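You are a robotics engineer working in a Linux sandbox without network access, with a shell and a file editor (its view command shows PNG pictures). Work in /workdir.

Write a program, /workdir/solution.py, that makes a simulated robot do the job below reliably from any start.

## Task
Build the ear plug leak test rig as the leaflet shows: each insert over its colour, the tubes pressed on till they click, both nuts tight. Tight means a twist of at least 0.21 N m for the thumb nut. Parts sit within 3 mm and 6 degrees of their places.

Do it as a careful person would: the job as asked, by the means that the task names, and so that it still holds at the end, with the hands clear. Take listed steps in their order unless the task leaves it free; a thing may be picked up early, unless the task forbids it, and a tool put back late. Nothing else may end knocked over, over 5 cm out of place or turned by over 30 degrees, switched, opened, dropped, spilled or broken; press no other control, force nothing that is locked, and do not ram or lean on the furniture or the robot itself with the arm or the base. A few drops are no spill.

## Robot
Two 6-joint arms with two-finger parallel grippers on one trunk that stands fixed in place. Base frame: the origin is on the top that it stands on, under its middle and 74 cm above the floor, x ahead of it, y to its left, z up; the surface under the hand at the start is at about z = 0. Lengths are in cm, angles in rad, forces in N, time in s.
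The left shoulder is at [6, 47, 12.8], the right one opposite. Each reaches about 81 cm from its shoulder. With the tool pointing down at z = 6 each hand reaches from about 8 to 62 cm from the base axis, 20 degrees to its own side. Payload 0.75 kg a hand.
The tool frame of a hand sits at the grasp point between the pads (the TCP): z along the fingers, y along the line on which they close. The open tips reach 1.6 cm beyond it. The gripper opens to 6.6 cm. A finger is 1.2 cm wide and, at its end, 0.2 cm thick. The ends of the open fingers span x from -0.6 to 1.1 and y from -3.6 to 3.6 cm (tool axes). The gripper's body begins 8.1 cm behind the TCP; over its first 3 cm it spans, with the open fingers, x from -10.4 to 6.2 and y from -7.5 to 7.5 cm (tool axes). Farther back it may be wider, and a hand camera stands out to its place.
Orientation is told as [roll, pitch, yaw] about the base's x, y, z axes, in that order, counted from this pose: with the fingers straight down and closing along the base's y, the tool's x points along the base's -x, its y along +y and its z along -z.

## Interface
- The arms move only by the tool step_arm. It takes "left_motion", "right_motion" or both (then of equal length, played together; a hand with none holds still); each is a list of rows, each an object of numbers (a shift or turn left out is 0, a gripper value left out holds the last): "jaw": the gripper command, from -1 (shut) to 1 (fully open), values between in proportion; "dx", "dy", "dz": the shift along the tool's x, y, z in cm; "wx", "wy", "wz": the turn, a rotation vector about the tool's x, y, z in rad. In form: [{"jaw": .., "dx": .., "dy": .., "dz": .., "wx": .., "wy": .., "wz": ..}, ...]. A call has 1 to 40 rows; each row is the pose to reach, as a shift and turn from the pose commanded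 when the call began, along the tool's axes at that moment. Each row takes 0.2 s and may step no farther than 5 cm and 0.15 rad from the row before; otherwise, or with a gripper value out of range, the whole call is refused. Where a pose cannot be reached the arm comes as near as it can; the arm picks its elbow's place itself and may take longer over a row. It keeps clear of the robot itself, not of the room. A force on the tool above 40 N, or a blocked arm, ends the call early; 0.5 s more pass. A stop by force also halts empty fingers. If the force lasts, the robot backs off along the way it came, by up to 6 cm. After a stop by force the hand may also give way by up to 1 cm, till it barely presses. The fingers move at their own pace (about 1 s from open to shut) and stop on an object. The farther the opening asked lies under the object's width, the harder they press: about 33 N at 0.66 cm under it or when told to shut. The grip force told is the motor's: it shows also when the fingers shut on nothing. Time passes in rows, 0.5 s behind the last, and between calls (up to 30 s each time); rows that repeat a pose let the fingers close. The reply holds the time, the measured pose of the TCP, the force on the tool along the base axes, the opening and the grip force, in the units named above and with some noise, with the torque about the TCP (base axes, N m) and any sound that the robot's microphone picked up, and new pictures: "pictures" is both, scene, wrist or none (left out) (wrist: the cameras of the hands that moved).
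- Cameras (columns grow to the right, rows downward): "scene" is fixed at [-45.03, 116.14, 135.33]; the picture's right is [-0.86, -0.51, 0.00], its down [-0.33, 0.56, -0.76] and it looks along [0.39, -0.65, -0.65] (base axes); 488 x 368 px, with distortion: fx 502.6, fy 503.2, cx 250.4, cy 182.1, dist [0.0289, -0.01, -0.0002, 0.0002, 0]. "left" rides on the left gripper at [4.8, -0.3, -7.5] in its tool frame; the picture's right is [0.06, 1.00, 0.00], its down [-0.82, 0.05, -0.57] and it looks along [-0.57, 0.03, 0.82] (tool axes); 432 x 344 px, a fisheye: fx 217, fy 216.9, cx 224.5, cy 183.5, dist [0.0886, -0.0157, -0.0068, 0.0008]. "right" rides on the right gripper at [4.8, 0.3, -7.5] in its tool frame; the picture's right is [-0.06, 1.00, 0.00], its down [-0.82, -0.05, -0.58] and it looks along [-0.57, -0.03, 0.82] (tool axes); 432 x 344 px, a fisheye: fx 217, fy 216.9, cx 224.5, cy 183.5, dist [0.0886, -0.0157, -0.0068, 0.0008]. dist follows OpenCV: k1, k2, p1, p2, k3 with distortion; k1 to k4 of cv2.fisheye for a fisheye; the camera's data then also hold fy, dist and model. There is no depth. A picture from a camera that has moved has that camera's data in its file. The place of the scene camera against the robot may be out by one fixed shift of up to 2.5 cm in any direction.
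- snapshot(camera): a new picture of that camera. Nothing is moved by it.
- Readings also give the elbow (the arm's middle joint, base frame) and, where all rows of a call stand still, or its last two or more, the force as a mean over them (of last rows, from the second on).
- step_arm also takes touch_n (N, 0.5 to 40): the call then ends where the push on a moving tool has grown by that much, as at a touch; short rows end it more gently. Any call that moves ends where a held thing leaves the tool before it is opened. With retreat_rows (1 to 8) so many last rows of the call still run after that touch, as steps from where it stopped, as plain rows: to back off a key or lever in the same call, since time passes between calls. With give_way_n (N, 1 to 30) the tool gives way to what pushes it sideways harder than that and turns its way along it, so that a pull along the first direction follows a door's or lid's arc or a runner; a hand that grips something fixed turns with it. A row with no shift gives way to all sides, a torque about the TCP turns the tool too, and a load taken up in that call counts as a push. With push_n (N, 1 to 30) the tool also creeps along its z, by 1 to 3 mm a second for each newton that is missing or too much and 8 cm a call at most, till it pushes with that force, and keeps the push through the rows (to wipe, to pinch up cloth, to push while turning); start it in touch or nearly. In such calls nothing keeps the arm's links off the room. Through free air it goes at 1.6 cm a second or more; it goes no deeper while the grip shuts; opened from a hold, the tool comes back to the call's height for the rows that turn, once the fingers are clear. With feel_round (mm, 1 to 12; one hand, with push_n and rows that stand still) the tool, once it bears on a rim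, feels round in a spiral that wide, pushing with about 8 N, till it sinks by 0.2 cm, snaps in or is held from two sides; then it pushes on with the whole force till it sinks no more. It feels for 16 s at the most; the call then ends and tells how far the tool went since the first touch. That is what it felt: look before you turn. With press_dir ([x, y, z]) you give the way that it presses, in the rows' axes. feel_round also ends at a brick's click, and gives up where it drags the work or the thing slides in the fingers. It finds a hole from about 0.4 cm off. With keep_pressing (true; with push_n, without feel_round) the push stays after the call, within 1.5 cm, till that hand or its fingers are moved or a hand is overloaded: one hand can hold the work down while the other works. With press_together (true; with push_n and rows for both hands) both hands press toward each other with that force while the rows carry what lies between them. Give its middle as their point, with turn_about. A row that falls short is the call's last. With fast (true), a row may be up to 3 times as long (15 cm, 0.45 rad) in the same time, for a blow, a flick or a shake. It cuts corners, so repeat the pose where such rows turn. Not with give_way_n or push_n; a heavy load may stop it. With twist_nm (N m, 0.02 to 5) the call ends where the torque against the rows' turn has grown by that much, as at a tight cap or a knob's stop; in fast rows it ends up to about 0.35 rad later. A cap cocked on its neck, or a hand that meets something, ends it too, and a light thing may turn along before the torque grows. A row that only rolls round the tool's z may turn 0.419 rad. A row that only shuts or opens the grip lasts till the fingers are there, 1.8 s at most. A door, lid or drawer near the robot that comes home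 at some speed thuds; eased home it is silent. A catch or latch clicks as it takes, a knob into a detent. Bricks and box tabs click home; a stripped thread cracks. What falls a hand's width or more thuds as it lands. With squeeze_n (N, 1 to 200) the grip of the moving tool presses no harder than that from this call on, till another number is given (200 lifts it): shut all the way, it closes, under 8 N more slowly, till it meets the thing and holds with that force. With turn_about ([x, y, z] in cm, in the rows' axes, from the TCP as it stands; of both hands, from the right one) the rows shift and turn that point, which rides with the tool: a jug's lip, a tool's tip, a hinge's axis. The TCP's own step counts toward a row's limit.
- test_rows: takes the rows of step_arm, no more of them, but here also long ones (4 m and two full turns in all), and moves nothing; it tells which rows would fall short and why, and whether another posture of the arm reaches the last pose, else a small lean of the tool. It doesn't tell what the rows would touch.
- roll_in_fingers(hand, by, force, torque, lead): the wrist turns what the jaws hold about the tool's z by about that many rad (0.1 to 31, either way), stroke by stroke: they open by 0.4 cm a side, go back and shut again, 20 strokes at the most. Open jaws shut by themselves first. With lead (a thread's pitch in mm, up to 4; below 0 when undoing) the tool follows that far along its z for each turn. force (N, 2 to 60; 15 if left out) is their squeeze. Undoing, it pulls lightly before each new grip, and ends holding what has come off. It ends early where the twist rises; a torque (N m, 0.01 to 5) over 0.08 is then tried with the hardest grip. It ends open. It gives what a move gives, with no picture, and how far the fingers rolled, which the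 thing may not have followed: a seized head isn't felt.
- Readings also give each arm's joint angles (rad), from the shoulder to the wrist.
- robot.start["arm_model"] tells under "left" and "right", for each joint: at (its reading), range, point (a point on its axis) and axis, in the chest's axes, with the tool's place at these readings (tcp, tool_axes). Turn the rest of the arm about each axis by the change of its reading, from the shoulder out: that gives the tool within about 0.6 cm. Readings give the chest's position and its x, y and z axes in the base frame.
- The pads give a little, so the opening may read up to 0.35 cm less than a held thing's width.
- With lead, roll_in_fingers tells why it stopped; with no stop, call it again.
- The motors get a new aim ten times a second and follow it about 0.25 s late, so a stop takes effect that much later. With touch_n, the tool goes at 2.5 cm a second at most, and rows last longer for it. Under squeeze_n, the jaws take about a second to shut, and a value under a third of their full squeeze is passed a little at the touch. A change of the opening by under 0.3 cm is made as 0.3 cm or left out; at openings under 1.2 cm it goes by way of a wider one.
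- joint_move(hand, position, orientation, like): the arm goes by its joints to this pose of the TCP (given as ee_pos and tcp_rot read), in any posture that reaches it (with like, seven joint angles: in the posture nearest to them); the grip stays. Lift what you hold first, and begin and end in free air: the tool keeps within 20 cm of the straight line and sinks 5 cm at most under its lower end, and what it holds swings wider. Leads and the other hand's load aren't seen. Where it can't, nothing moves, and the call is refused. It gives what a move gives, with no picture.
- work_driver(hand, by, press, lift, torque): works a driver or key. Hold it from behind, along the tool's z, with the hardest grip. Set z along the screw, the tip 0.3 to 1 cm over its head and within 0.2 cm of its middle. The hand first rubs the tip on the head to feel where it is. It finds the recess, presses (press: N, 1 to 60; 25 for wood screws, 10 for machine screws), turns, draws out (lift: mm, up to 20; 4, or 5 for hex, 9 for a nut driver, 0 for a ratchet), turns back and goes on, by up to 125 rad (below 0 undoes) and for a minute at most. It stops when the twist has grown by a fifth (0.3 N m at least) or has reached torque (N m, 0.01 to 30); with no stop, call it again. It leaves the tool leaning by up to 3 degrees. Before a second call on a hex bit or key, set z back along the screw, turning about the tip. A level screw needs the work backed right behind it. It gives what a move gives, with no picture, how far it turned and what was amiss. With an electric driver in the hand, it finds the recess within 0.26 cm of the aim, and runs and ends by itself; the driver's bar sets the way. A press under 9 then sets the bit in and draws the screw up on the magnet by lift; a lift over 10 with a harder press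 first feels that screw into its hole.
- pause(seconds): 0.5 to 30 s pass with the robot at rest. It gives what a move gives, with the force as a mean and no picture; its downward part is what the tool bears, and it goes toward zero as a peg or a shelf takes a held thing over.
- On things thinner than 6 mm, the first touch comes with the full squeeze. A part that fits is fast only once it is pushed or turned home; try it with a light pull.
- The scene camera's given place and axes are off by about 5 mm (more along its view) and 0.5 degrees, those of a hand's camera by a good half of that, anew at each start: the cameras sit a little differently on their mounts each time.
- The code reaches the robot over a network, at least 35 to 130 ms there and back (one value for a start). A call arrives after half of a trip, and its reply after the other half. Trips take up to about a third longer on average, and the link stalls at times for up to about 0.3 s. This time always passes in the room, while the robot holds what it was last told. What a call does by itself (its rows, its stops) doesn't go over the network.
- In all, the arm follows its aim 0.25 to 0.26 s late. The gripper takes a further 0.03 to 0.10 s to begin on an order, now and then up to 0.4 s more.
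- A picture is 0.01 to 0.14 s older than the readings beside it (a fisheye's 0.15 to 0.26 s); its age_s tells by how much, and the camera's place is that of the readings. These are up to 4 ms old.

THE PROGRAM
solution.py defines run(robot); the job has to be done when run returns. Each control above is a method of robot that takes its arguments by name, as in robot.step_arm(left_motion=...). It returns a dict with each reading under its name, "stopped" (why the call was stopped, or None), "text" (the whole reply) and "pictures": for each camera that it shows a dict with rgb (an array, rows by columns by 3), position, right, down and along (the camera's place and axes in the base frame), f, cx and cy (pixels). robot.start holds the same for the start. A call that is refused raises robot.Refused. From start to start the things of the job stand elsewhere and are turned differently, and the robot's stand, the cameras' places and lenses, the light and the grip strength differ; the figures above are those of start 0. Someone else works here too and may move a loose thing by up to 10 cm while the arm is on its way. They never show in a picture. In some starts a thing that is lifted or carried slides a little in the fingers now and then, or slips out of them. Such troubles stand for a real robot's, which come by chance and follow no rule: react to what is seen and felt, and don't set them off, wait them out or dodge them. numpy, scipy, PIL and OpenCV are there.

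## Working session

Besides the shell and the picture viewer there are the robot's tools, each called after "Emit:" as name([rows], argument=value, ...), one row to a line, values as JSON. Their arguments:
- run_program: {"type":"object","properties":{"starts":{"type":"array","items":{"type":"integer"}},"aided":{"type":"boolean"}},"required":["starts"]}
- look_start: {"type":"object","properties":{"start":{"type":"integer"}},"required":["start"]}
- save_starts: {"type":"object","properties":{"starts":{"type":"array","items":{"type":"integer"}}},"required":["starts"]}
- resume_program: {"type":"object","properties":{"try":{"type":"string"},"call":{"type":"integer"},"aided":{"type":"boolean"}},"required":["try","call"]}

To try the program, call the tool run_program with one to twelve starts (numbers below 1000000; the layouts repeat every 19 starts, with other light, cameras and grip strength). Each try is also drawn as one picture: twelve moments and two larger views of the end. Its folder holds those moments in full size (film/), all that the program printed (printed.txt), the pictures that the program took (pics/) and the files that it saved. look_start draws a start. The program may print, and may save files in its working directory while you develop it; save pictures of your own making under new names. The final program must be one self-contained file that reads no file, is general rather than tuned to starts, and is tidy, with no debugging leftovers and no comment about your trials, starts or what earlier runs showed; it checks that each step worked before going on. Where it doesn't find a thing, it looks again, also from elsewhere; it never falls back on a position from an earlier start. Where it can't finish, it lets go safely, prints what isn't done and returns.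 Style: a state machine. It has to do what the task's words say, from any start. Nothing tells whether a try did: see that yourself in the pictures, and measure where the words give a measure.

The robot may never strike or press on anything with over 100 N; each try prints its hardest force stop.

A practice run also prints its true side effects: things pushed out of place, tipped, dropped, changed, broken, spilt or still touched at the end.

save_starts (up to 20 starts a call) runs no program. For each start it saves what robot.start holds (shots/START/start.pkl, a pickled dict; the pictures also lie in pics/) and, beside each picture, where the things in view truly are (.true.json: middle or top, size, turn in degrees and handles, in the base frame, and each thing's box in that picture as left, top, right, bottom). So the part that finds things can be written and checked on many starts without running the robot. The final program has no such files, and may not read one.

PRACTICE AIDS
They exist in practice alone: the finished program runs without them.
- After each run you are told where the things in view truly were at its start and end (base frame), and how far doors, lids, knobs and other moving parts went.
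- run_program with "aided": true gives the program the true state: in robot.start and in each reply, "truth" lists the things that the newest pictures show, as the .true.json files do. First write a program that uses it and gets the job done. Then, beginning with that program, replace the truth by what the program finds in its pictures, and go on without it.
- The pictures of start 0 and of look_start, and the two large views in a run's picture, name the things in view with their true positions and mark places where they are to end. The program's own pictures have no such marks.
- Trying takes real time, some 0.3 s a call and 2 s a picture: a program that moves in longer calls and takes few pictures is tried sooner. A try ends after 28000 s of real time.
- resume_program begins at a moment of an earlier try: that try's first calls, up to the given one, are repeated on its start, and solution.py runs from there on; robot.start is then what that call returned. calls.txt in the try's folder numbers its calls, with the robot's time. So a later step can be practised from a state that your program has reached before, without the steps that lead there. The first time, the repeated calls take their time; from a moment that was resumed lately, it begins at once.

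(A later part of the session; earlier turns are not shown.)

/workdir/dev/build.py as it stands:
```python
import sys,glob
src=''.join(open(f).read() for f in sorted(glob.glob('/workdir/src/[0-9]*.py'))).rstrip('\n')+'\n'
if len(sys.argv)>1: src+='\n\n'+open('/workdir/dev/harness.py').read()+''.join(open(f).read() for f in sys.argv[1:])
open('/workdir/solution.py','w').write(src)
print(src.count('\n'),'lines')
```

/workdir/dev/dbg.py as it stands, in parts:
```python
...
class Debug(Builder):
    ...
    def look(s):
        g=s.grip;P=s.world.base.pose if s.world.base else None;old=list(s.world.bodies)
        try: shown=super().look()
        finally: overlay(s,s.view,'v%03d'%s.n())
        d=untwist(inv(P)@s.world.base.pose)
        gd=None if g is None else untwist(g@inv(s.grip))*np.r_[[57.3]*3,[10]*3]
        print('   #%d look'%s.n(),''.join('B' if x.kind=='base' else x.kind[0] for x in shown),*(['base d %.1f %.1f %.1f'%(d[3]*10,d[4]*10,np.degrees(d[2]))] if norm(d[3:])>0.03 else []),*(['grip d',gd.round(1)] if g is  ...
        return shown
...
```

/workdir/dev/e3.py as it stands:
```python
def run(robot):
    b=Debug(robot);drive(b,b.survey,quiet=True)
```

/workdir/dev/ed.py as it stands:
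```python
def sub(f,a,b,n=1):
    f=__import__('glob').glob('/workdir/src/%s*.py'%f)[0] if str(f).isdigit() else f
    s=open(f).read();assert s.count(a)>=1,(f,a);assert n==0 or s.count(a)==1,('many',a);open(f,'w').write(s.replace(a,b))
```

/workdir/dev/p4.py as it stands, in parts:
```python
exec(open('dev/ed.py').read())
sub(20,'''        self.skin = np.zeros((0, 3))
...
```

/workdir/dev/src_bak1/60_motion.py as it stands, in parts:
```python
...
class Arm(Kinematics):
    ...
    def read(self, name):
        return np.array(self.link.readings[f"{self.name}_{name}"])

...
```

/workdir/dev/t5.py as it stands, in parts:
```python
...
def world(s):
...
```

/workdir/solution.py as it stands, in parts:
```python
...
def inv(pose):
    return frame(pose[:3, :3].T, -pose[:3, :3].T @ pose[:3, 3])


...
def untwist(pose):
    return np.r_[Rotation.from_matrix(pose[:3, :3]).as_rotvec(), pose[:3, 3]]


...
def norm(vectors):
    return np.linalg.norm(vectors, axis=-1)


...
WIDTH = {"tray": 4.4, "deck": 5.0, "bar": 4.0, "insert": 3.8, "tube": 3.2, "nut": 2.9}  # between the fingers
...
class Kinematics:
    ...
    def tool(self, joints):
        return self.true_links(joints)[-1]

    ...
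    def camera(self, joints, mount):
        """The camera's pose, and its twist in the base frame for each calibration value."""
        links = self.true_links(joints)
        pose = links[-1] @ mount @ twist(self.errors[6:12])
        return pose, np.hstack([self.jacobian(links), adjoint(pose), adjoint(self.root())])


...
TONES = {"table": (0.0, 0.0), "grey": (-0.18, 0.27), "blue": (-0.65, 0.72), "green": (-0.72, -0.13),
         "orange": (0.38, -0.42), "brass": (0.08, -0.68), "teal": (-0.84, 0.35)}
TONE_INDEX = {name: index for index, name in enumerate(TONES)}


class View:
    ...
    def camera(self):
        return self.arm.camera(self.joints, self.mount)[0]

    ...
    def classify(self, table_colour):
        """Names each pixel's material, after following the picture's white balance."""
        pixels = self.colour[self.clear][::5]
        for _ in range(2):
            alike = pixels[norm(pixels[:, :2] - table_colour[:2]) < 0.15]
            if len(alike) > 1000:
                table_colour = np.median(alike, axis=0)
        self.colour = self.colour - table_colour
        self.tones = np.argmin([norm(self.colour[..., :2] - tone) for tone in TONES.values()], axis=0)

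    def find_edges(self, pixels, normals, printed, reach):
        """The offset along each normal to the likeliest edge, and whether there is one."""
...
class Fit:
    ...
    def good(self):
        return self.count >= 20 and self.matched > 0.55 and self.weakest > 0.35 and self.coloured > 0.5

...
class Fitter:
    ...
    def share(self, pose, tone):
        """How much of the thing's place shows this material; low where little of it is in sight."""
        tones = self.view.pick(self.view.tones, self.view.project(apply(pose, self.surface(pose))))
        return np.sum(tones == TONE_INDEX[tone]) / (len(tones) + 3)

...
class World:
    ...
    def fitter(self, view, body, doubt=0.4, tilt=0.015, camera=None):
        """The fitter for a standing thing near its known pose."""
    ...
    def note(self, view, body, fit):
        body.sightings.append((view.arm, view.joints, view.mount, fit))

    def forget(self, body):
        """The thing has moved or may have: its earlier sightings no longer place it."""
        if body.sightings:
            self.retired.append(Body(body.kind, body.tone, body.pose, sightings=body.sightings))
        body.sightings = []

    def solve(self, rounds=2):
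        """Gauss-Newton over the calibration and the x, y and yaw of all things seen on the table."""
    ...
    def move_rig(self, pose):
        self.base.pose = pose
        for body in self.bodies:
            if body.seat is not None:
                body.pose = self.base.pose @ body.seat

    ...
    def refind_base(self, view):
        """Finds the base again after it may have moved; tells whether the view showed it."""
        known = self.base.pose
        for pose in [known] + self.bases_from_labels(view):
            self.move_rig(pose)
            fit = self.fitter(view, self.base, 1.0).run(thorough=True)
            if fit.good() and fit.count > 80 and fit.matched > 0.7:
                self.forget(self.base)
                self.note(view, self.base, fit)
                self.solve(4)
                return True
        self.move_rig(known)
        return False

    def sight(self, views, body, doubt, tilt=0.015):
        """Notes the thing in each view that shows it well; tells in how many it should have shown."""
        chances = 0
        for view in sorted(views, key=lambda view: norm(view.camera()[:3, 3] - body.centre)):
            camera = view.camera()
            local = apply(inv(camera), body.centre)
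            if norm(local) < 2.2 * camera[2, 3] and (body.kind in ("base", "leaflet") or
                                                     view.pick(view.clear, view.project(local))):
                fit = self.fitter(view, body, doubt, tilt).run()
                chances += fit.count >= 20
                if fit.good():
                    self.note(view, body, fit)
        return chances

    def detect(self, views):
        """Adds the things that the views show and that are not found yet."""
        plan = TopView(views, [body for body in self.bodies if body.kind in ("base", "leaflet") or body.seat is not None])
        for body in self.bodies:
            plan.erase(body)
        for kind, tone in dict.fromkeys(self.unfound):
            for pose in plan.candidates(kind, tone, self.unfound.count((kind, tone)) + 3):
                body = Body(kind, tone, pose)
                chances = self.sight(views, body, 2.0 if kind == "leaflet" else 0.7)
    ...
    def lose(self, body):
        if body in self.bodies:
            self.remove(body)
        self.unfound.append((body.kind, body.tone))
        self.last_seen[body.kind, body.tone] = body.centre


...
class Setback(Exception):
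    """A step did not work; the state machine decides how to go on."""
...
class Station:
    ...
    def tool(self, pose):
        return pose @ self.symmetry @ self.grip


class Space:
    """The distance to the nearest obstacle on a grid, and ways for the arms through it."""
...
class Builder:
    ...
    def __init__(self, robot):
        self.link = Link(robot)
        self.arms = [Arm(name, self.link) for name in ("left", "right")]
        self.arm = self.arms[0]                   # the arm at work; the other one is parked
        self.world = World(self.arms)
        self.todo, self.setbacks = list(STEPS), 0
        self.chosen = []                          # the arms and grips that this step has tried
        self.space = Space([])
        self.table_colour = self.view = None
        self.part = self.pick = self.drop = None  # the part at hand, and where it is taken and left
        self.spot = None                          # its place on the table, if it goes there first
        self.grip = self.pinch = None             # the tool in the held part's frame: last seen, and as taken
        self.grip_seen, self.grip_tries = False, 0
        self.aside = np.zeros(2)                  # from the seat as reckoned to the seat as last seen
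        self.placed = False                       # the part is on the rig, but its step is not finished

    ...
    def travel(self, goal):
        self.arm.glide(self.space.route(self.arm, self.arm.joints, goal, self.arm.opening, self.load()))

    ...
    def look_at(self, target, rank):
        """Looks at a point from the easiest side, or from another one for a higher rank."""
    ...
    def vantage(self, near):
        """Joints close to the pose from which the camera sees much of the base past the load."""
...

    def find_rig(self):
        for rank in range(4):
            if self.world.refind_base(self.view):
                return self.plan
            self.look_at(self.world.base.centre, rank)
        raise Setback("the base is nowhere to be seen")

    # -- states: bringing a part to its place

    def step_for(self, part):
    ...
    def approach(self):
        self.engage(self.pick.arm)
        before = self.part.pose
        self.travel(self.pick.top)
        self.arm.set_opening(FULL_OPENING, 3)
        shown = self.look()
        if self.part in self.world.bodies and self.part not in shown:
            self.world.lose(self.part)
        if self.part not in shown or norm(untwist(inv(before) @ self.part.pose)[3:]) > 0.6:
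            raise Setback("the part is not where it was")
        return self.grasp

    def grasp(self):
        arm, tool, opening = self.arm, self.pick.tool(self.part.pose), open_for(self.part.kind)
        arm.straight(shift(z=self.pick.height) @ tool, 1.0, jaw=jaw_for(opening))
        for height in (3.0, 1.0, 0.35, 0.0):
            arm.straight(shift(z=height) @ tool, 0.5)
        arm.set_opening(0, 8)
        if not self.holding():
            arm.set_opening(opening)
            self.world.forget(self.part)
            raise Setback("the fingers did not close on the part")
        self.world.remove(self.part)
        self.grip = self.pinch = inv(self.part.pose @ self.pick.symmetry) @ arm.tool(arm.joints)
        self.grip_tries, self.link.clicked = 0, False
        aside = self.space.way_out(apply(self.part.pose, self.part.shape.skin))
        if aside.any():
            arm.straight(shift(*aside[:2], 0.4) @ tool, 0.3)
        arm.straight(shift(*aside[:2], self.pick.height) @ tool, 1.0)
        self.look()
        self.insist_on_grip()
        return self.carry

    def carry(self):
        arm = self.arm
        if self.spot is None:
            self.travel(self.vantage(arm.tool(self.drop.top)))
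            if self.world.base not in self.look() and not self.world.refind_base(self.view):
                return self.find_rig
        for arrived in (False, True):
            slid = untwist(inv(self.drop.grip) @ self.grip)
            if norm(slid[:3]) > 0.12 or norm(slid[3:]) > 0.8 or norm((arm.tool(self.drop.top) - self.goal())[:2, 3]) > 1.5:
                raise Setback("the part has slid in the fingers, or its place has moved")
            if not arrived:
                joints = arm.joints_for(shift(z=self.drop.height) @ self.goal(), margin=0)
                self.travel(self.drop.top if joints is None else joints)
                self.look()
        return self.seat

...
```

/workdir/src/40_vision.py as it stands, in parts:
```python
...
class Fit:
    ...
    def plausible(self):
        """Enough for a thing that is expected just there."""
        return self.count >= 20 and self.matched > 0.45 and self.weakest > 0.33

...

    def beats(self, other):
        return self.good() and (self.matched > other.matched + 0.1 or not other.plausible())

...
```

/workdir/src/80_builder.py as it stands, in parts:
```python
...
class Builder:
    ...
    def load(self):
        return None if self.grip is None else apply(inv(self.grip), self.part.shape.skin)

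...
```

```bash
cd /workdir && cat > dev/q8.py <<'E'
import pickle,glob,numpy as np,sys,cv2
tiles=[]
for run in sorted(glob.glob('runs/046*')+glob.glob('runs/045*')):
    L=pickle.load(open(run+'/log.pkl','rb'));fr=[];best=None
    for i,x in enumerate(L):
        for p in x[2].get('pictures',{}).values():
            if 'rgb' not in p: continue
            r=p['rgb'].astype(int);m=(r[...,:2].min(2)>240)&(r[...,2]<0.85*r[...,1]);s=(r[...,:2].min(2)>240)
            fr.append((m.sum(),s.sum()))
            if best is None or m.sum()>best[0]: best=(m.sum(),p['rgb'],m,i)
    fr=np.array(fr);print(run,len(fr),np.percentile(fr[:,0],[50,90,100]),np.percentile(fr[:,1],[50,90,100]),best[3])
    o=best[1][...,::-1].copy();o[best[2]]=(255,0,255);tiles.append(o);del L
cv2.imwrite('dev/m.png',np.vstack([np.hstack(tiles[i:i+4]) for i in range(0,12,4)]))
E
python dev/q8.py
```

```text
runs/045_start20 110 [  0.   0. 553.] [  0.  121.8 658. ] 551
runs/045_start22 115 [  0.   0. 245.] [  13.   324.4 1882. ] 41
runs/045_start23 116 [  0.   0. 116.] [   0.  216. 1706.] 419
runs/045_start26 198 [4.5000e+00 2.0830e+02 1.0039e+04] [ 3917.5 10229.6 20814. ] 819
runs/046_start38 117 [  0.   18.8 326. ] [   0.   410.6 1965. ] 582
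runs/046_start39 80 [0. 0. 2.] [ 0.  3. 36.] 123
runs/046_start40 154 [  0.   0. 232.] [   0.    95.4 2710. ] 701
runs/046_start43 144 [   0.    74.2 2295. ] [ 2067.5 11987.8 23219. ] 492
runs/046_start44 140 [  0.   0. 199.] [   0.    85.4 3109. ] 17
runs/046_start46 118 [  0.   29.3 155. ] [  291.   5828.1 12022. ] 573
runs/046_start47 139 [  0.   0. 839.] [   0.    79.6 1516. ] 588
runs/046_start48 122 [  4.  273.8 702. ] [  469.   9965.3 19532. ] 149
```

View /workdir/dev/m.png

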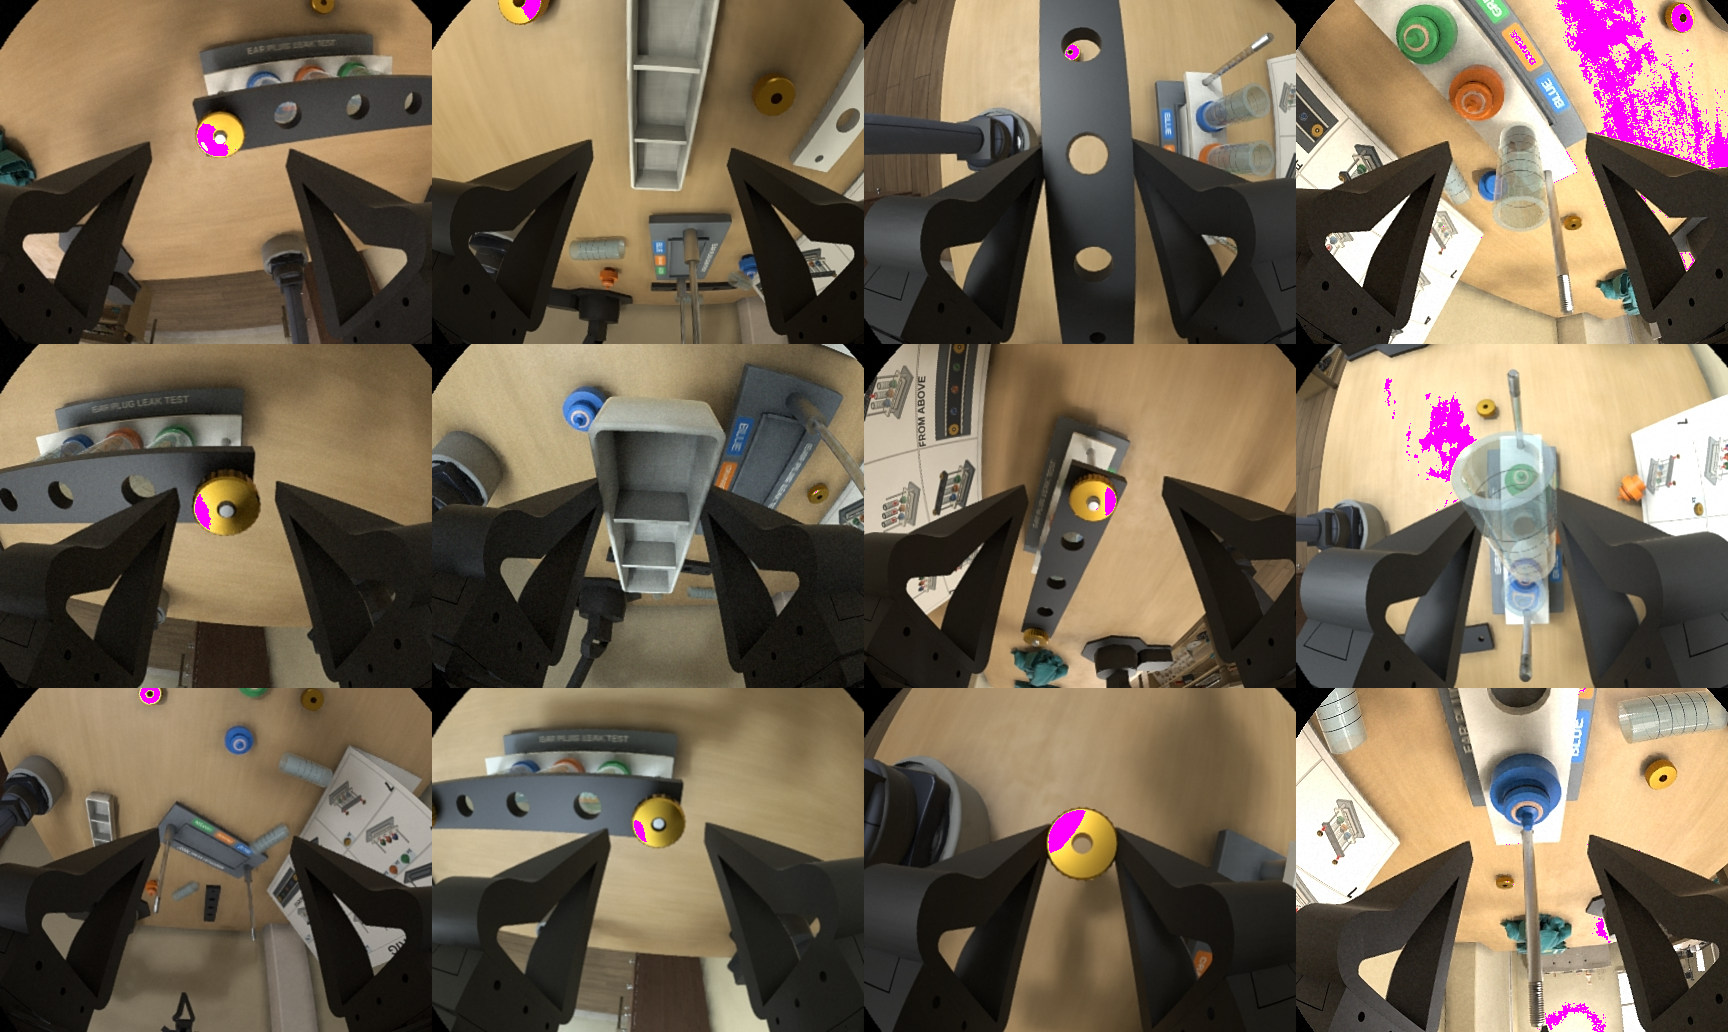

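```bash
cd /workdir && python - <<'E'
exec(open('dev/ed.py').read())
sub(40,'''for tone in TONES.values()], axis=0)
''','''for tone in TONES.values()], axis=0)
        self.tones[(self.tones == TONE_INDEX["table"]) & (self.lens["rgb"][..., :2].min(2) > 240)] = GLARE
''')
sub(40,'''enumerate(TONES)}
''','''enumerate(TONES)}
GLARE = -1  # stands for the material where a pixel is too bright to tell
''')
sub(40,'/ (len(tones) + 3)','/ (np.sum(tones != GLARE) + 3)')
sub(50,'''            if fit.good():
                miss = untwist(inv(fit.pose) @ fitter.guess) - fit.target
                if miss @ fit.information @ miss > 60:
                    if body is self.base and not (fit.count > 80 and fit.matched > 0.7):
                        continue
                    self.forget(body)
                self.note(view, body, fit)
                shown.append(body)
            elif (body.kind in WIDTH and not fit.plausible() and fitter.share(fitter.guess, "table") > 0.6
                  and norm(body.centre - camera[:3, 3]) < 2 * camera[2, 3]):
                self.lose(body)
''','''            if fit.plausible():
                miss = untwist(inv(fit.pose) @ fitter.guess) - fit.target
                moved = miss @ fit.information @ miss > 60
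                if moved and not (fit.sure() if body is self.base else fit.good()):
                    continue
                if moved:
                    self.forget(body)
                if fit.good():
                    self.note(view, body, fit)
                if fit.good() or body is not self.base:
                    shown.append(body)
            elif (body.kind in WIDTH and fitter.share(fitter.guess, "table") > 0.6
                  and norm(body.centre - camera[:3, 3]) < 2 * camera[2, 3]):
                self.lose(body)
''')
sub(40,'''    def beats(self, other):''','''    def sure(self):
        """Enough to move the whole rig by."""
        return self.good() and self.count > 80 and self.matched > 0.7

    def beats(self, other):''')
sub(50,'''        """Finds the base again after it may have moved; tells whether the view showed it."""
        known = self.base.pose
''','''        """Moves the rig to another place, if the view shows it there clearly better."""
        known, unmoved = self.base.pose, self.fitter(view, self.base).run()
''')
sub(50,'''            if fit.good() and fit.count > 80 and fit.matched > 0.7:
                self.forget(self.base)
                self.note(view, self.base, fit)
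                self.solve(4)
                return True
        self.move_rig(known)
        return False
''','''            if fit.sure() and fit.beats(unmoved):
                self.forget(self.base)
                self.note(view, self.base, fit)
                self.solve(4)
                return
        self.move_rig(known)
''')
sub(80,'''    def find_rig(self):
        for rank in range(4):
            if self.world.refind_base(self.view):
                return self.plan
            self.look_at(self.world.base.centre, rank)
        raise Setback("the base is nowhere to be seen")
''','''    def find_rig(self):
        """Looks for the base from several sides, with the part in the hand."""
        for rank in range(5):
            self.world.refind_base(self.view)
            self.space = Space(self.world.bodies)
            if self.world.base in self.look_at(self.world.base.centre, rank):
                return self.arrive
        raise Setback("the base is nowhere to be seen")
''')
sub(80,'''        arm = self.arm
        if self.spot is None:
            self.travel(self.vantage(arm.tool(self.drop.top)))
            if self.world.base not in self.look() and not self.world.refind_base(self.view):
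                return self.find_rig
        for arrived in (False, True):
''','''        if self.spot is None:
            self.travel(self.vantage(self.arm.tool(self.drop.top)))
            if self.world.base not in self.look():
                return self.find_rig
        return self.arrive

    def arrive(self):
        arm = self.arm
        for arrived in (False, True):
''')
sub(80,'''            self.world.forget(self.part)
            raise Setback("the fingers did not close on the part")''','''            self.world.lose(self.part)
            raise Setback("the fingers did not close on the part")''')
E
python dev/build.py dev/dbg.py dev/e3.py && python -c "import ast;ast.parse(open('solution.py').read())" && timeout 500 python dev/t3.py runs/046_start43 runs/045_start26 runs/046_start48 2>&1 | tail -8
```

```text
2083 lines
43 lllrrrr 13 t 5.1 0.3 7.5 4.8 [] 
26 lllrrr 13 t 5.8 0.2 6.6 3.6 [] 
48 lllllrrr 13 t 4.3 0.3 7.2 4.2 [] 
```

Emit:
run_program(starts=[49,50,51,52,53,54,55,56,58,59,61,62])

```text
start 49: the program ran to its end; ended at 1588 s after 735 calls; force stops 0; side effects: none; picture: runs/047_start49/film.png
truly, at the start (base frame, cm): leak rig base middle [27.5, -0.9, 9.5], turned -86.0 degrees; drip tray middle [17.5, -4.0, 1.3], turned -90.0 degrees; deck plate middle [23.8, 20.7, 0.5], turned 160.0 degrees; canal insert middle [25.2, -18.2, 2.2], turned -79.0 degrees; canal insert middle [35.9, -23.7, 2.2], turned -121.0 degrees; canal insert middle [41.4, 30.0, 2.2], turned -80.0 degrees; clamp bar middle [28.1, -40.0, 0.6], turned -20.0 degrees; water tube middle [9.0, -23.4, 1.5], turned -176.0 degrees; water tube middle [7.1, -10.4, 1.5], turned -50.0 degrees; water tube middle [37.9, 0.6, 1.5], turned 176.0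 degrees; thumb nut middle [19.2, 33.7, 0.8], turned 57.0 degrees; thumb nut middle [10.2, -2.8, 0.8], turned 1.0 degrees; teal swim shirt middle [28.3, 62.0, 3.0], its own corners (two of the hem, then the upper outer ends) [[20.6, 64.1, 0.2], [27.2, 59.1, 0.5], [27.1, 53.4, 0.1], [22.8, 70.9, 0.1]], the middle of its top edge [38.2, 59.5, 0.9], 18% lying open; leak rig leaflet middle [53.8, -11.1, 13.3], turned -95.0 degrees
truly, at the end (base frame, cm): leak rig base middle [27.3, -1.2, 9.5], turned -89.0 degrees; drip tray middle [27.4, -1.0, 2.9], turned -88.0 degrees; deck plate middle [27.2, -1.1, 6.1], turned 91.0 degrees; canal insert middle [27.1, 4.1, 7.8], turned -10.0 degrees; canal insert middle [27.3, -1.1, 7.8], turned -72.0 degrees; canal insert middle [27.4, -6.3, 7.8], turned -167.0 degrees; clamp bar middle [27.3, -1.1, 16.4], turned 91.0 degrees; water tube middle [27.3, -1.1, 11.8], turned -128.0 degrees; water tube middle [27.1, 4.1, 11.8], turned -149.0 degrees; water tube middle [27.4, -6.3, 11.8], turned -14.0 degrees; thumb nut middle [27.5, -11.0, 17.7], turned 96.0 degrees; thumb nut middle [27.0, 8.6, 17.7], turned -94.0 degrees; teal swim shirt middle [28.3, 62.0, 3.0], its own corners (two of the hem, then the upper outer ends) [[20.6, 64.1, 0.2], [27.2, 59.1, 0.5], [27.1, 53.4, 0.1], [22.8, 70.9, 0.1]], the middle of its top edge [38.2, 59.5, 0.9], 18% lying open
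left 0 real 1690 s
#80 grasp deck: the fingers did not close on the part

start 50: the program ran to its end; ended at 2104 s after 1002 calls; force stops 0; side effects: none; picture: runs/047_start50/film.png
truly, at the start (base frame, cm): leak rig base middle [28.4, 3.1, 9.5], turned -85.0 degrees; drip tray middle [15.1, -6.9, 1.3], turned -105.0 degrees; deck plate middle [40.1, 1.7, 0.5], turned 84.0 degrees; canal insert middle [19.9, -22.3, 2.2], turned 29.0 degrees; canal insert middle [12.5, -31.6, 2.2], turned 145.0 degrees; canal insert middle [17.7, 14.8, 2.2], turned -137.0 degrees; clamp bar middle [33.0, -28.5, 0.6], turned 0.0 degrees; water tube middle [26.3, -37.8, 1.5], turned -47.0 degrees; water tube middle [40.1, -36.9, 1.5], turned 2.0 degrees; water tube middle [36.0, -19.8, 1.5], turned -136.0 degrees; thumb nut middle [20.8, 30.9, 0.8], turned -6.0 degrees; thumb nut middle [8.3, 6.9, 0.8], turned -58.0 degrees; teal swim shirt middle [28.3, 62.0, 3.0], its own corners (two of the hem, then the upper outer ends) [[20.6, 64.1, 0.2], [27.2, 59.1, 0.5], [27.1, 53.4, 0.1], [22.8, 70.9, 0.1]], the middle of its top edge [38.1, 59.5, 0.9], 18% lying open; leak rig leaflet middle [55.4, -4.0, 13.3], turned -90.0 degrees
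truly, at the end (base frame, cm): leak rig base middle [28.6, 3.0, 9.5], turned -86.0 degrees; drip tray middle [28.5, 3.1, 2.9], turned -86.0 degrees; deck plate middle [28.5, 3.0, 6.1], turned 94.0 degrees; canal insert middle [28.1, 8.2, 7.8], turned 8.0 degrees; canal insert middle [28.5, 3.0, 7.8], turned -65.0 degrees; canal insert middle [28.8, -2.1, 7.8], turned -18.0 degrees; clamp bar middle [28.6, 3.0, 16.9], turned 94.0 degrees; water tube middle [28.1, 8.2, 11.8], turned 33.0 degrees; water tube middle [28.5, 3.0, 11.8], turned 124.0 degrees; water tube middle [28.8, -2.1, 11.8], turned 19.0 degrees; thumb nut middle [29.2, -6.7, 17.6], turned -23.0 degrees; thumb nut middle [27.9, 12.8, 18.8], turned 19.0 degrees; teal swim shirt middle [28.3, 62.0, 3.0], its own corners (two of the hem, then the upper outer ends) [[20.6, 64.1, 0.2], [27.2, 59.1, 0.5], [27.1, 53.4, 0.1], [22.8, 70.9, 0.1]], the middle of its top edge [38.1, 59.5, 0.9], 18% lying open
left 2 real 2155 s
#427 carry nut: the arm has stopped (stopped in row 14 (left hand): the held thing lef
#474 run_down nut: the fingers did not close on the nut
#491 run_down nut: the fingers did not close on the nut
#508 run_down nut: the fingers did not close on the nut
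#526 run_down nut: the fingers did not close on the nut
#871 tighten nut: the fingers did not close on the nut
#883 tighten nut: the fingers did not close on the nut
#894 tighten nut: the fingers did not close on the nut
#908 tighten nut: the fingers did not close on the nut
#924 tighten nut: the fingers did not close on the nut
#936 tighten nut: the fingers did not close on the nut
#947 tighten nut: the fingers did not close on the nut

start 51: the program ran to its end; ended at 1765 s after 809 calls; force stops 0; side effects: none; picture: runs/047_start51/film.png
truly, at the start (base frame, cm): leak rig base middle [32.3, -2.6, 9.5], turned -91.0 degrees; drip tray middle [21.5, 5.5, 1.3], turned -96.0 degrees; deck plate middle [12.1, 30.8, 0.5], turned -15.0 degrees; canal insert middle [38.8, -29.4, 2.2], turned 108.0 degrees; canal insert middle [44.9, -0.4, 2.2], turned 162.0 degrees; canal insert middle [42.7, -8.2, 2.2], turned -65.0 degrees; clamp bar middle [39.0, -39.8, 0.6], turned 11.0 degrees; water tube middle [22.2, -19.6, 1.5], turned 12.0 degrees; water tube middle [11.3, -6.9, 1.5], turned -78.0 degrees; water tube middle [35.7, -21.7, 1.5], turned -92.0 degrees; thumb nut middle [44.1, 9.4, 0.8], turned 98.0 degrees; thumb nut middle [12.4, 9.0, 0.8], turned -10.0 degrees; teal swim shirt middle [33.3, 62.0, 3.0], its own corners (two of the hem, then the upper outer ends) [[25.6, 64.1, 0.2], [32.2, 59.1, 0.5], [32.1, 53.4, 0.1], [27.8, 70.9, 0.1]], the middle of its top edge [43.1, 59.5, 0.9], 18% lying open
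truly, at the end (base frame, cm): leak rig base middle [32.3, -2.4, 9.5], turned -94.0 degrees; drip tray middle [32.4, -2.3, 2.9], turned -94.0 degrees; deck plate middle [32.3, -2.4, 6.1], turned -94.0 degrees; canal insert middle [32.6, 2.7, 7.8], turned -169.0 degrees; canal insert middle [32.3, -2.4, 7.8], turned -165.0 degrees; canal insert middle [32.0, -7.6, 7.8], turned -63.0 degrees; clamp bar middle [32.3, -2.4, 16.4], turned 86.0 degrees; water tube middle [32.6, 2.7, 11.8], turned -151.0 degrees; water tube middle [32.3, -2.4, 11.8], turned 46.0 degrees; water tube middle [32.0, -7.6, 11.8], turned -170.0 degrees; thumb nut middle [31.6, -12.2, 17.7], turned 91.0 degrees; thumb nut middle [33.0, 7.3, 17.7], turned -90.0 degrees; teal swim shirt middle [33.3, 62.0, 3.0], its own corners (two of the hem, then the upper outer ends) [[25.6, 64.1, 0.2], [32.2, 59.1, 0.5], [32.1, 53.4, 0.1], [27.8, 70.9, 0.1]], the middle of its top edge [43.1, 59.5, 0.9], 18% lying open
left 0 real 1904 s
#412 arrive bar: the arm has stopped (stopped in row 13 (right hand): the held thing le

start 52: the program ran to its end; ended at 1593 s after 767 calls; force stops 0; side effects: none; picture: runs/047_start52/film.png
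truly, at the start (base frame, cm): leak rig base middle [34.0, 2.4, 9.5], turned 101.0 degrees; drip tray middle [22.5, -9.0, 1.3], turned -90.0 degrees; deck plate middle [26.6, 20.3, 0.5], turned 176.0 degrees; canal insert middle [22.8, -38.9, 2.2], turned -82.0 degrees; canal insert middle [30.7, -18.0, 2.2], turned -23.0 degrees; canal insert middle [10.8, -3.5, 2.2], turned -160.0 degrees; clamp bar middle [43.3, -42.2, 0.6], turned -40.0 degrees; water tube middle [43.7, -24.2, 1.5], turned 152.0 degrees; water tube middle [14.3, -17.9, 1.5], turned -62.0 degrees; water tube middle [46.1, -13.8, 1.5], turned -50.0 degrees; thumb nut middle [28.3, 30.8, 0.8], turned -78.0 degrees; thumb nut middle [22.5, 6.7, 0.8], turned -107.0 degrees; leak rig leaflet middle [60.4, -9.0, 13.3], turned -90.0 degrees
truly, at the end (base frame, cm): leak rig base middle [34.0, 2.6, 9.5], turned 101.0 degrees; drip tray middle [34.0, 2.8, 2.9], turned -79.0 degrees; deck plate middle [34.0, 2.7, 6.1], turned 102.0 degrees; canal insert middle [35.1, -2.5, 7.8], turned 23.0 degrees; canal insert middle [34.0, 2.6, 7.8], turned 17.0 degrees; canal insert middle [33.0, 7.7, 7.8], turned -170.0 degrees; clamp bar middle [34.0, 2.6, 16.4], turned 101.0 degrees; water tube middle [34.0, 2.6, 11.8], turned -108.0 degrees; water tube middle [35.1, -2.5, 11.8], turned -124.0 degrees; water tube middle [33.0, 7.7, 11.8], turned -5.0 degrees; thumb nut middle [32.1, 12.2, 17.7], turned -172.0 degrees; thumb nut middle [35.9, -7.0, 17.7], turned 52.0 degrees; teal swim shirt middle [33.3, 57.0, 3.0], its own corners (two of the hem, then the upper outer ends) [[25.6, 59.1, 0.2], [32.2, 54.1, 0.5], [32.1, 48.4, 0.1], [27.8, 65.9, 0.1]], the middle of its top edge [43.2, 54.5, 0.9], 18% lying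 open
left 0 real 1672 s
#42 approach tray: the part is not where it was

start 53: the program ran to its end; ended at 1673 s after 822 calls; force stops 0; side effects: none; picture: runs/047_start53/film.png
truly, at the start (base frame, cm): leak rig base middle [33.0, -4.0, 9.5], turned -90.0 degrees; drip tray middle [23.9, -5.2, 1.3], turned -91.0 degrees; deck plate middle [41.0, 32.5, 0.5], turned -7.0 degrees; canal insert middle [20.8, -19.1, 2.2], turned 16.0 degrees; canal insert middle [13.2, -19.3, 2.2], turned 19.0 degrees; canal insert middle [45.3, 11.3, 2.2], turned -154.0 degrees; clamp bar middle [39.5, -32.3, 0.6], turned -13.0 degrees; water tube middle [12.6, -31.3, 1.5], turned -153.0 degrees; water tube middle [37.1, -23.8, 1.5], turned -77.0 degrees; water tube middle [44.3, -0.8, 1.5], turned -95.0 degrees; thumb nut middle [27.1, 14.5, 0.8], turned -55.0 degrees; thumb nut middle [15.7, 0.5, 0.8], turned -35.0 degrees; leak rig leaflet middle [60.4, -4.0, 13.3], turned -90.0 degrees
truly, at the end (base frame, cm): leak rig base middle [33.1, -4.2, 9.5], turned -90.0 degrees; drip tray middle [33.0, -4.0, 2.9], turned -90.0 degrees; deck plate middle [33.1, -4.2, 6.1], turned -90.0 degrees; canal insert middle [33.1, 0.9, 7.8], turned 10.0 degrees; canal insert middle [33.1, -4.2, 7.8], turned -29.0 degrees; canal insert middle [33.0, -9.4, 7.8], turned 168.0 degrees; clamp bar middle [33.1, -4.1, 16.4], turned 90.0 degrees; water tube middle [33.1, 0.9, 11.8], turned -143.0 degrees; water tube middle [33.1, -4.2, 11.8], turned -118.0 degrees; water tube middle [33.0, -9.4, 11.8], turned -158.0 degrees; thumb nut middle [33.0, -14.0, 17.7], turned -69.0 degrees; thumb nut middle [33.1, 5.6, 17.7], turned -126.0 degrees; teal swim shirt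 middle [33.3, 62.0, 3.0], its own corners (two of the hem, then the upper outer ends) [[25.6, 64.1, 0.2], [32.2, 59.1, 0.5], [32.1, 53.4, 0.1], [27.8, 70.9, 0.1]], the middle of its top edge [43.2, 59.5, 0.9], 18% lying open
left 0 real 1849 s

start 54: the program ran to its end; ended at 1674 s after 760 calls; force stops 0; side effects: none; picture: runs/047_start54/film.png
truly, at the start (base frame, cm): leak rig base middle [31.3, -0.8, 9.5], turned -105.0 degrees; drip tray middle [12.7, 1.5, 1.3], turned 55.0 degrees; deck plate middle [30.1, 17.2, 0.5], turned 2.0 degrees; canal insert middle [37.8, -35.8, 2.2], turned -95.0 degrees; canal insert middle [18.4, -35.4, 2.2], turned -58.0 degrees; canal insert middle [23.6, 25.9, 2.2], turned -3.0 degrees; clamp bar middle [35.9, -28.6, 0.6], turned 0.0 degrees; water tube middle [26.6, -41.1, 1.5], turned 32.0 degrees; water tube middle [5.7, -21.9, 1.5], turned 90.0 degrees; water tube middle [17.0, -19.8, 1.5], turned -49.0 degrees; thumb nut middle [35.1, 27.5, 0.8], turned 171.0 degrees; thumb nut middle [11.8, 22.4, 0.8], turned -46.0 degrees; teal swim shirt middle [28.3, 62.0, 3.0], its own corners (two of the hem, then the upper outer ends) [[20.6, 64.1, 0.2], [27.2, 59.1, 0.5], [27.1, 53.4, 0.1], [22.8, 70.9, 0.1]], the middle of its top edge [38.1, 59.5, 0.9], 18% lying open
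truly, at the end (base frame, cm): leak rig base middle [31.2, -0.8, 9.5], turned -105.0 degrees; drip tray middle [31.2, -0.9, 2.9], turned 75.0 degrees; deck plate middle [31.2, -0.9, 6.1], turned -105.0 degrees; canal insert middle [32.6, 4.1, 7.8], turned -73.0 degrees; canal insert middle [31.2, -0.9, 7.8], turned -162.0 degrees; canal insert middle [29.9, -5.9, 7.8], turned -5.0 degrees; clamp bar middle [31.3, -0.9, 16.4], turned 75.0 degrees; water tube middle [32.6, 4.1, 11.8], turned -164.0 degrees; water tube middle [31.2, -0.9, 11.8], turned -66.0 degrees; water tube middle [29.9, -5.9, 11.8], turned 1.0 degrees; thumb nut middle [33.7, 8.6, 17.7], turned 115.0 degrees; thumb nut middle [28.7, -10.3, 17.7], turned -121.0 degrees; teal swim shirt middle [28.3, 62.0, 3.0], its own corners (two of the hem, then the upper outer ends) [[20.6, 64.1, 0.2], [27.2, 59.1, 0.5], [27.1, 53.4, 0.1], [22.8, 70.9, 0.1]], the middle of its top edge [38.1, 59.5, 0.9], 18% lying open
left 0 real 1741 s
#393 grasp bar: the arm has stopped (stopped in row 12 (right hand): the held thing le

start 55: the program ran to its end; ended at 1737 s after 827 calls; force stops 0; side effects: none; picture: runs/047_start55/film.png
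truly, at the start (base frame, cm): leak rig base middle [27.7, -1.9, 9.5], turned -96.0 degrees; drip tray middle [14.6, -0.6, 1.3], turned -67.0 degrees; deck plate middle [29.4, 15.6, 0.5], turned 2.0 degrees; canal insert middle [9.6, -20.1, 2.2], turned -12.0 degrees; canal insert middle [34.7, -20.9, 2.2], turned -36.0 degrees; canal insert middle [16.3, -15.1, 2.2], turned 6.0 degrees; clamp bar middle [30.0, -30.3, 0.6], turned 3.0 degrees; water tube middle [42.1, -21.6, 1.5], turned 161.0 degrees; water tube middle [11.2, -31.0, 1.5], turned 55.0 degrees; water tube middle [40.1, -1.0, 1.5], turned 23.0 degrees; thumb nut middle [22.2, 24.8, 0.8], turned -154.0 degrees; thumb nut middle [6.9, 22.2, 0.8], turned 124.0 degrees; teal swim shirt middle [28.3, 62.0, 3.0], its own corners (two of the hem, then the upper outer ends) [[20.6, 64.1, 0.2], [27.2, 59.1, 0.5], [27.1, 53.4, 0.1], [22.8, 70.9, 0.1]], the middle of its top edge [38.1, 59.5, 0.9], 18% lying open
truly, at the end (base frame, cm): leak rig base middle [27.7, -1.7, 9.5], turned -95.0 degrees; drip tray middle [27.7, -1.5, 2.9], turned -95.0 degrees; deck plate middle [27.7, -1.7, 6.1], turned -95.0 degrees; canal insert middle [28.1, 3.5, 7.8], turned -76.0 degrees; canal insert middle [27.7, -1.7, 7.8], turned 9.0 degrees; canal insert middle [27.2, -6.9, 7.8], turned -8.0 degrees; clamp bar middle [27.7, -1.7, 16.4], turned 85.0 degrees; water tube middle [27.7, -1.7, 11.8], turned 55.0 degrees; water tube middle [28.1, 3.5, 11.8], turned 25.0 degrees; water tube middle [27.2, -6.9, 11.8], turned -170.0 degrees; thumb nut middle [28.6, 8.1, 17.7], turned 88.0 degrees; thumb nut middle [26.8, -11.4, 17.7], turned 129.0 degrees; teal swim shirt middle [28.3, 62.0, 3.0], its own corners (two of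 the hem, then the upper outer ends) [[20.6, 64.1, 0.2], [27.2, 59.1, 0.5], [27.1, 53.4, 0.1], [22.8, 70.9, 0.1]], the middle of its top edge [38.1, 59.5, 0.9], 18% lying open
left 0 real 1783 s
#387 approach tube: the part is not where it was

start 56: the program ran to its end; ended at 1737 s after 811 calls; force stops 0; side effects: none; picture: runs/047_start56/film.png
truly, at the start (base frame, cm): leak rig base middle [33.0, -9.0, 9.5], turned -90.0 degrees; drip tray middle [3.2, -28.1, 1.3], turned 49.0 degrees; deck plate middle [31.4, 14.6, 0.5], turned 23.0 degrees; canal insert middle [23.1, -10.4, 2.2], turned 69.0 degrees; canal insert middle [13.0, -3.2, 2.2], turned -12.0 degrees; canal insert middle [46.0, -1.4, 2.2], turned -176.0 degrees; clamp bar middle [36.9, -31.8, 0.6], turned -3.0 degrees; water tube middle [23.7, -45.0, 1.5], turned 167.0 degrees; water tube middle [44.5, -39.2, 1.5], turned -85.0 degrees; water tube middle [43.8, -18.8, 1.5], turned -71.0 degrees; thumb nut middle [24.4, 27.6, 0.8], turned 160.0 degrees; thumb nut middle [12.4, 3.6, 0.8], turned 143.0 degrees; leak rig leaflet middle [60.4, -9.0, 13.3], turned -90.0 degrees
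truly, at the end (base frame, cm): leak rig base middle [32.4, -6.5, 9.5], turned -90.0 degrees; drip tray middle [32.5, -6.5, 2.9], turned 89.0 degrees; deck plate middle [32.4, -6.4, 6.1], turned -90.0 degrees; canal insert middle [32.4, -1.2, 7.8], turned -13.0 degrees; canal insert middle [32.4, -6.4, 7.8], turned -9.0 degrees; canal insert middle [32.4, -11.6, 7.8], turned 149.0 degrees; clamp bar middle [32.4, -6.5, 16.4], turned 90.0 degrees; water tube middle [32.4, -1.2, 11.8], turned -162.0 degrees; water tube middle [32.3, -6.4, 11.8], turned 59.0 degrees; water tube middle [32.4, -11.6, 11.8], turned 15.0 degrees; thumb nut middle [32.5, 3.3, 17.7], turned 98.0 degrees; thumb nut middle [32.3, -16.3, 17.7], turned 88.0 degrees; teal swim shirt middle [33.3, 57.0, 3.0], its own corners (two of the hem, then the upper outer ends) [[25.6, 59.1, 0.2], [32.2, 54.1, 0.5], [32.1, 48.4, 0.1], [27.8, 65.9, 0.1]], the middle of its top edge [43.2, 54.5, 0.9], 18% lying open
left 0 real 1745 s
#107 seat deck: the arm has stopped (stopped in row 9 (left hand): the held thing left
#454 carry bar: the arm has stopped (stopped in row 12 (right hand): the held thing le

start 58: the program ran to its end; ended at 2229 s after 739 calls; force stops 0; side effects: leak blue on the floor; leak orange on the floor; picture: runs/047_start58/film.png
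truly, at the start (base frame, cm): leak rig base middle [36.8, -4.9, 9.5], turned -90.0 degrees; drip tray middle [18.8, -11.3, 1.3], turned -71.0 degrees; deck plate middle [40.7, 20.8, 0.5], turned 86.0 degrees; canal insert middle [18.7, 4.0, 2.2], turned 42.0 degrees; canal insert middle [45.2, -39.1, 2.2], turned 29.0 degrees; canal insert middle [27.9, 12.6, 2.2], turned 75.0 degrees; clamp bar middle [23.8, -27.9, 0.6], turned -22.0 degrees; water tube middle [21.2, -41.9, 1.5], turned 3.0 degrees; water tube middle [43.9, -23.6, 1.5], turned -32.0 degrees; water tube middle [33.4, -45.3, 1.5], turned -111.0 degrees; thumb nut middle [45.9, -8.2, 0.8], turned -51.0 degrees; thumb nut middle [18.8, 19.7, 0.8], turned 36.0 degrees; leak rig leaflet middle [60.4, -9.0, 13.3], turned -90.0 degrees
truly, at the end (base frame, cm): leak rig base middle [36.7, -3.6, 9.5], turned -91.0 degrees; drip tray middle [36.8, -3.5, 2.9], turned -90.0 degrees; deck plate middle [36.8, -3.5, 6.1], turned 89.0 degrees; canal insert middle [37.0, -9.0, 7.8], turned -133.0 degrees; clamp bar middle [23.8, -27.9, 0.6], turned -22.0 degrees; water tube middle [21.2, -41.9, 1.5], turned 3.0 degrees; water tube middle [43.9, -23.6, 1.5], turned -32.0 degrees; water tube middle [33.4, -45.3, 1.5], turned -111.0 degrees; thumb nut middle [16.0, -6.2, 0.8], turned -141.0 degrees; thumb nut middle [18.8, 19.7, 0.8], turned 36.0 degrees; teal swim shirt middle [33.3, 57.0, 3.0], its own corners (two of the hem, then the upper outer ends) [[25.6, 59.1, 0.2], [32.2, 54.1, 0.5], [32.1, 48.4, 0.1], [27.8, 65.9, 0.1]], the middle of its top edge [43.1, 54.5, 0.9], 18% lying open
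left 10 real 1599 s
#271 check insert: the part is not in its place
#277 approach insert: the part is not where it was
#328 search insert: the green insert is nowhere to be seen
#380 search insert: the green insert is nowhere to be seen
#431 search insert: the green insert is nowhere to be seen
#482 search insert: the green insert is nowhere to be seen
#533 search insert: the green insert is nowhere to be seen
#584 search insert: the green insert is nowhere to be seen
#635 search insert: the green insert is nowhere to be seen
#686 search insert: the green insert is nowhere to be seen
#737 search insert: the green insert is nowhere to be seen

start 59: the program ran to its end; ended at 1764 s after 806 calls; force stops 0; side effects: none; picture: runs/047_start59/film.png
truly, at the start (base frame, cm): leak rig base middle [28.0, -4.0, 9.5], turned -90.0 degrees; drip tray middle [13.9, 4.0, 1.3], turned 46.0 degrees; deck plate middle [30.2, 20.3, 0.5], turned -19.0 degrees; canal insert middle [11.5, -15.0, 2.2], turned 68.0 degrees; canal insert middle [27.1, -37.4, 2.2], turned -77.0 degrees; canal insert middle [13.9, 24.3, 2.2], turned 111.0 degrees; clamp bar middle [28.4, -26.3, 0.6], turned -8.0 degrees; water tube middle [5.2, -25.0, 1.5], turned 164.0 degrees; water tube middle [37.6, -2.0, 1.5], turned -56.0 degrees; water tube middle [37.3, -16.2, 1.5], turned 136.0 degrees; thumb nut middle [2.5, 13.9, 0.8], turned 80.0 degrees; thumb nut middle [37.5, 10.0, 0.8], turned -15.0 degrees; leak rig leaflet middle [53.1, -3.1, 13.3], turned -90.0 degrees
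truly, at the end (base frame, cm): leak rig base middle [28.2, -3.7, 9.5], turned -91.0 degrees; drip tray middle [28.2, -3.8, 2.9], turned 90.0 degrees; deck plate middle [28.1, -3.8, 6.1], turned -91.0 degrees; canal insert middle [28.1, 1.4, 7.8], turned -70.0 degrees; canal insert middle [28.1, -3.7, 7.8], turned -39.0 degrees; canal insert middle [28.1, -9.0, 7.8], turned -179.0 degrees; clamp bar middle [28.2, -3.7, 16.4], turned 89.0 degrees; water tube middle [28.1, 1.4, 11.8], turned -150.0 degrees; water tube middle [28.1, -8.9, 11.8], turned -130.0 degrees; water tube middle [28.1, -3.7, 11.8], turned -121.0 degrees; thumb nut middle [28.2, 6.1, 17.7], turned 119.0 degrees; thumb nut middle [28.1, -13.5, 17.7], turned -47.0 degrees; teal swim shirt middle [28.3, 62.0, 3.0], its own corners (two of the hem, then the upper outer ends) [[20.6, 64.1, 0.2], [27.2, 59.1, 0.5], [27.1, 53.4, 0.1], [22.8, 70.9, 0.1]], the middle of its top edge [38.1, 59.5, 0.9], 18% lying open
left 0 real 1821 s
#90 grasp deck: the arm has stopped (stopped in row 9 (left hand): the held thing left
#378 arrive tube: the part has slid in the fingers, or its place has moved

start 61: the program ran to its end; ended at 1633 s after 779 calls; force stops 0; side effects: none; picture: runs/047_start61/film.png
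truly, at the start (base frame, cm): leak rig base middle [28.0, -2.6, 9.5], turned -88.0 degrees; drip tray middle [13.5, -0.4, 1.3], turned -120.0 degrees; deck plate middle [27.0, 19.7, 0.5], turned -10.0 degrees; canal insert middle [14.4, -32.0, 2.2], turned 171.0 degrees; canal insert middle [18.8, -19.4, 2.2], turned -172.0 degrees; canal insert middle [40.0, -3.5, 2.2], turned 101.0 degrees; clamp bar middle [21.3, -37.2, 0.6], turned -88.0 degrees; water tube middle [4.3, -16.7, 1.5], turned -126.0 degrees; water tube middle [39.6, 8.0, 1.5], turned -19.0 degrees; water tube middle [33.3, -32.6, 1.5], turned 33.0 degrees; thumb nut middle [14.3, 30.6, 0.8], turned 44.0 degrees; thumb nut middle [10.1, 13.7, 0.8], turned 104.0 degrees; teal swim shirt middle [28.3, 62.0, 3.0], its own corners (two of the hem, then the upper outer ends) [[20.6, 64.1, 0.2], [27.2, 59.1, 0.5], [27.1, 53.4, 0.1], [22.8, 70.9, 0.1]], the middle of its top edge [38.2, 59.5, 0.9], 18% lying open
truly, at the end (base frame, cm): leak rig base middle [27.9, -2.5, 9.5], turned -88.0 degrees; drip tray middle [28.0, -2.6, 2.9], turned -88.0 degrees; deck plate middle [27.9, -2.5, 6.1], turned -88.0 degrees; canal insert middle [27.7, 2.7, 7.8], turned 83.0 degrees; canal insert middle [27.9, -2.5, 7.8], turned -176.0 degrees; canal insert middle [28.1, -7.7, 7.8], turned 17.0 degrees; clamp bar middle [28.0, -2.5, 16.4], turned 92.0 degrees; water tube middle [27.9, -2.5, 11.8], turned 62.0 degrees; water tube middle [28.1, -7.7, 11.8], turned 17.0 degrees; water tube middle [27.7, 2.7, 11.8], turned -148.0 degrees; thumb nut middle [28.3, -12.3, 17.7], turned 25.0 degrees; thumb nut middle [27.6, 7.2, 17.7], turned 0.0 degrees; teal swim shirt middle [28.3, 62.0, 3.0], its own corners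 (two of the hem, then the upper outer ends) [[20.6, 64.1, 0.2], [27.2, 59.1, 0.5], [27.1, 53.4, 0.1], [22.8, 70.9, 0.1]], the middle of its top edge [38.2, 59.5, 0.9], 18% lying open
left 0 real 1776 s

start 62: the program ran to its end; ended at 1735 s after 799 calls; force stops 0; side effects: none; picture: runs/047_start62/film.png
truly, at the start (base frame, cm): leak rig base middle [27.7, -1.4, 9.5], turned 89.0 degrees; drip tray middle [18.3, -0.3, 1.3], turned -89.0 degrees; deck plate middle [15.1, 32.0, 0.5], turned -167.0 degrees; canal insert middle [26.6, -40.6, 2.2], turned 175.0 degrees; canal insert middle [21.7, -28.0, 2.2], turned 11.0 degrees; canal insert middle [40.1, 20.7, 2.2], turned -159.0 degrees; clamp bar middle [10.6, -18.7, 0.6], turned -170.0 degrees; water tube middle [35.4, -37.1, 1.5], turned -20.0 degrees; water tube middle [38.1, 0.2, 1.5], turned -72.0 degrees; water tube middle [38.8, -10.1, 1.5], turned -62.0 degrees; thumb nut middle [7.8, -6.0, 0.8], turned 151.0 degrees; thumb nut middle [22.9, 18.0, 0.8], turned 97.0 degrees; teal swim shirt middle [28.3, 62.0, 3.0], its own corners (two of the hem, then the upper outer ends) [[20.6, 64.1, 0.2], [27.2, 59.1, 0.5], [27.1, 53.4, 0.1], [22.8, 70.9, 0.1]], the middle of its top edge [38.2, 59.5, 0.9], 18% lying open; leak rig leaflet middle [55.2, -8.4, 13.3], turned -90.0 degrees
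truly, at the end (base frame, cm): leak rig base middle [27.8, -1.4, 9.5], turned 88.0 degrees; drip tray middle [27.7, -1.6, 2.9], turned -92.0 degrees; deck plate middle [27.7, -1.4, 6.1], turned 88.0 degrees; canal insert middle [27.6, -6.5, 7.8], turned -149.0 degrees; canal insert middle [27.8, -1.3, 7.8], turned -5.0 degrees; canal insert middle [27.9, 3.8, 7.8], turned -159.0 degrees; clamp bar middle [27.8, -1.5, 16.4], turned -92.0 degrees; water tube middle [27.6, -6.5, 11.8], turned -135.0 degrees; water tube middle [27.9, 3.8, 11.8], turned -17.0 degrees; water tube middle [27.8, -1.3, 11.8], turned -61.0 degrees; thumb nut middle [27.5, -11.2, 17.7], turned 150.0 degrees; thumb nut middle [28.1, 8.4, 17.7], turned 27.0 degrees; teal swim shirt middle [28.3, 62.0, 3.0], its own corners (two of the hem, then the upper outer ends) [[20.6, 64.1, 0.2], [27.2, 59.1, 0.5], [27.1, 53.4, 0.1], [22.8, 70.9, 0.1]], the middle of its top edge [38.2, 59.5, 0.9], 18% lying open
left 0 real 1864 s
#170 approach insert: the part is not where it was
```

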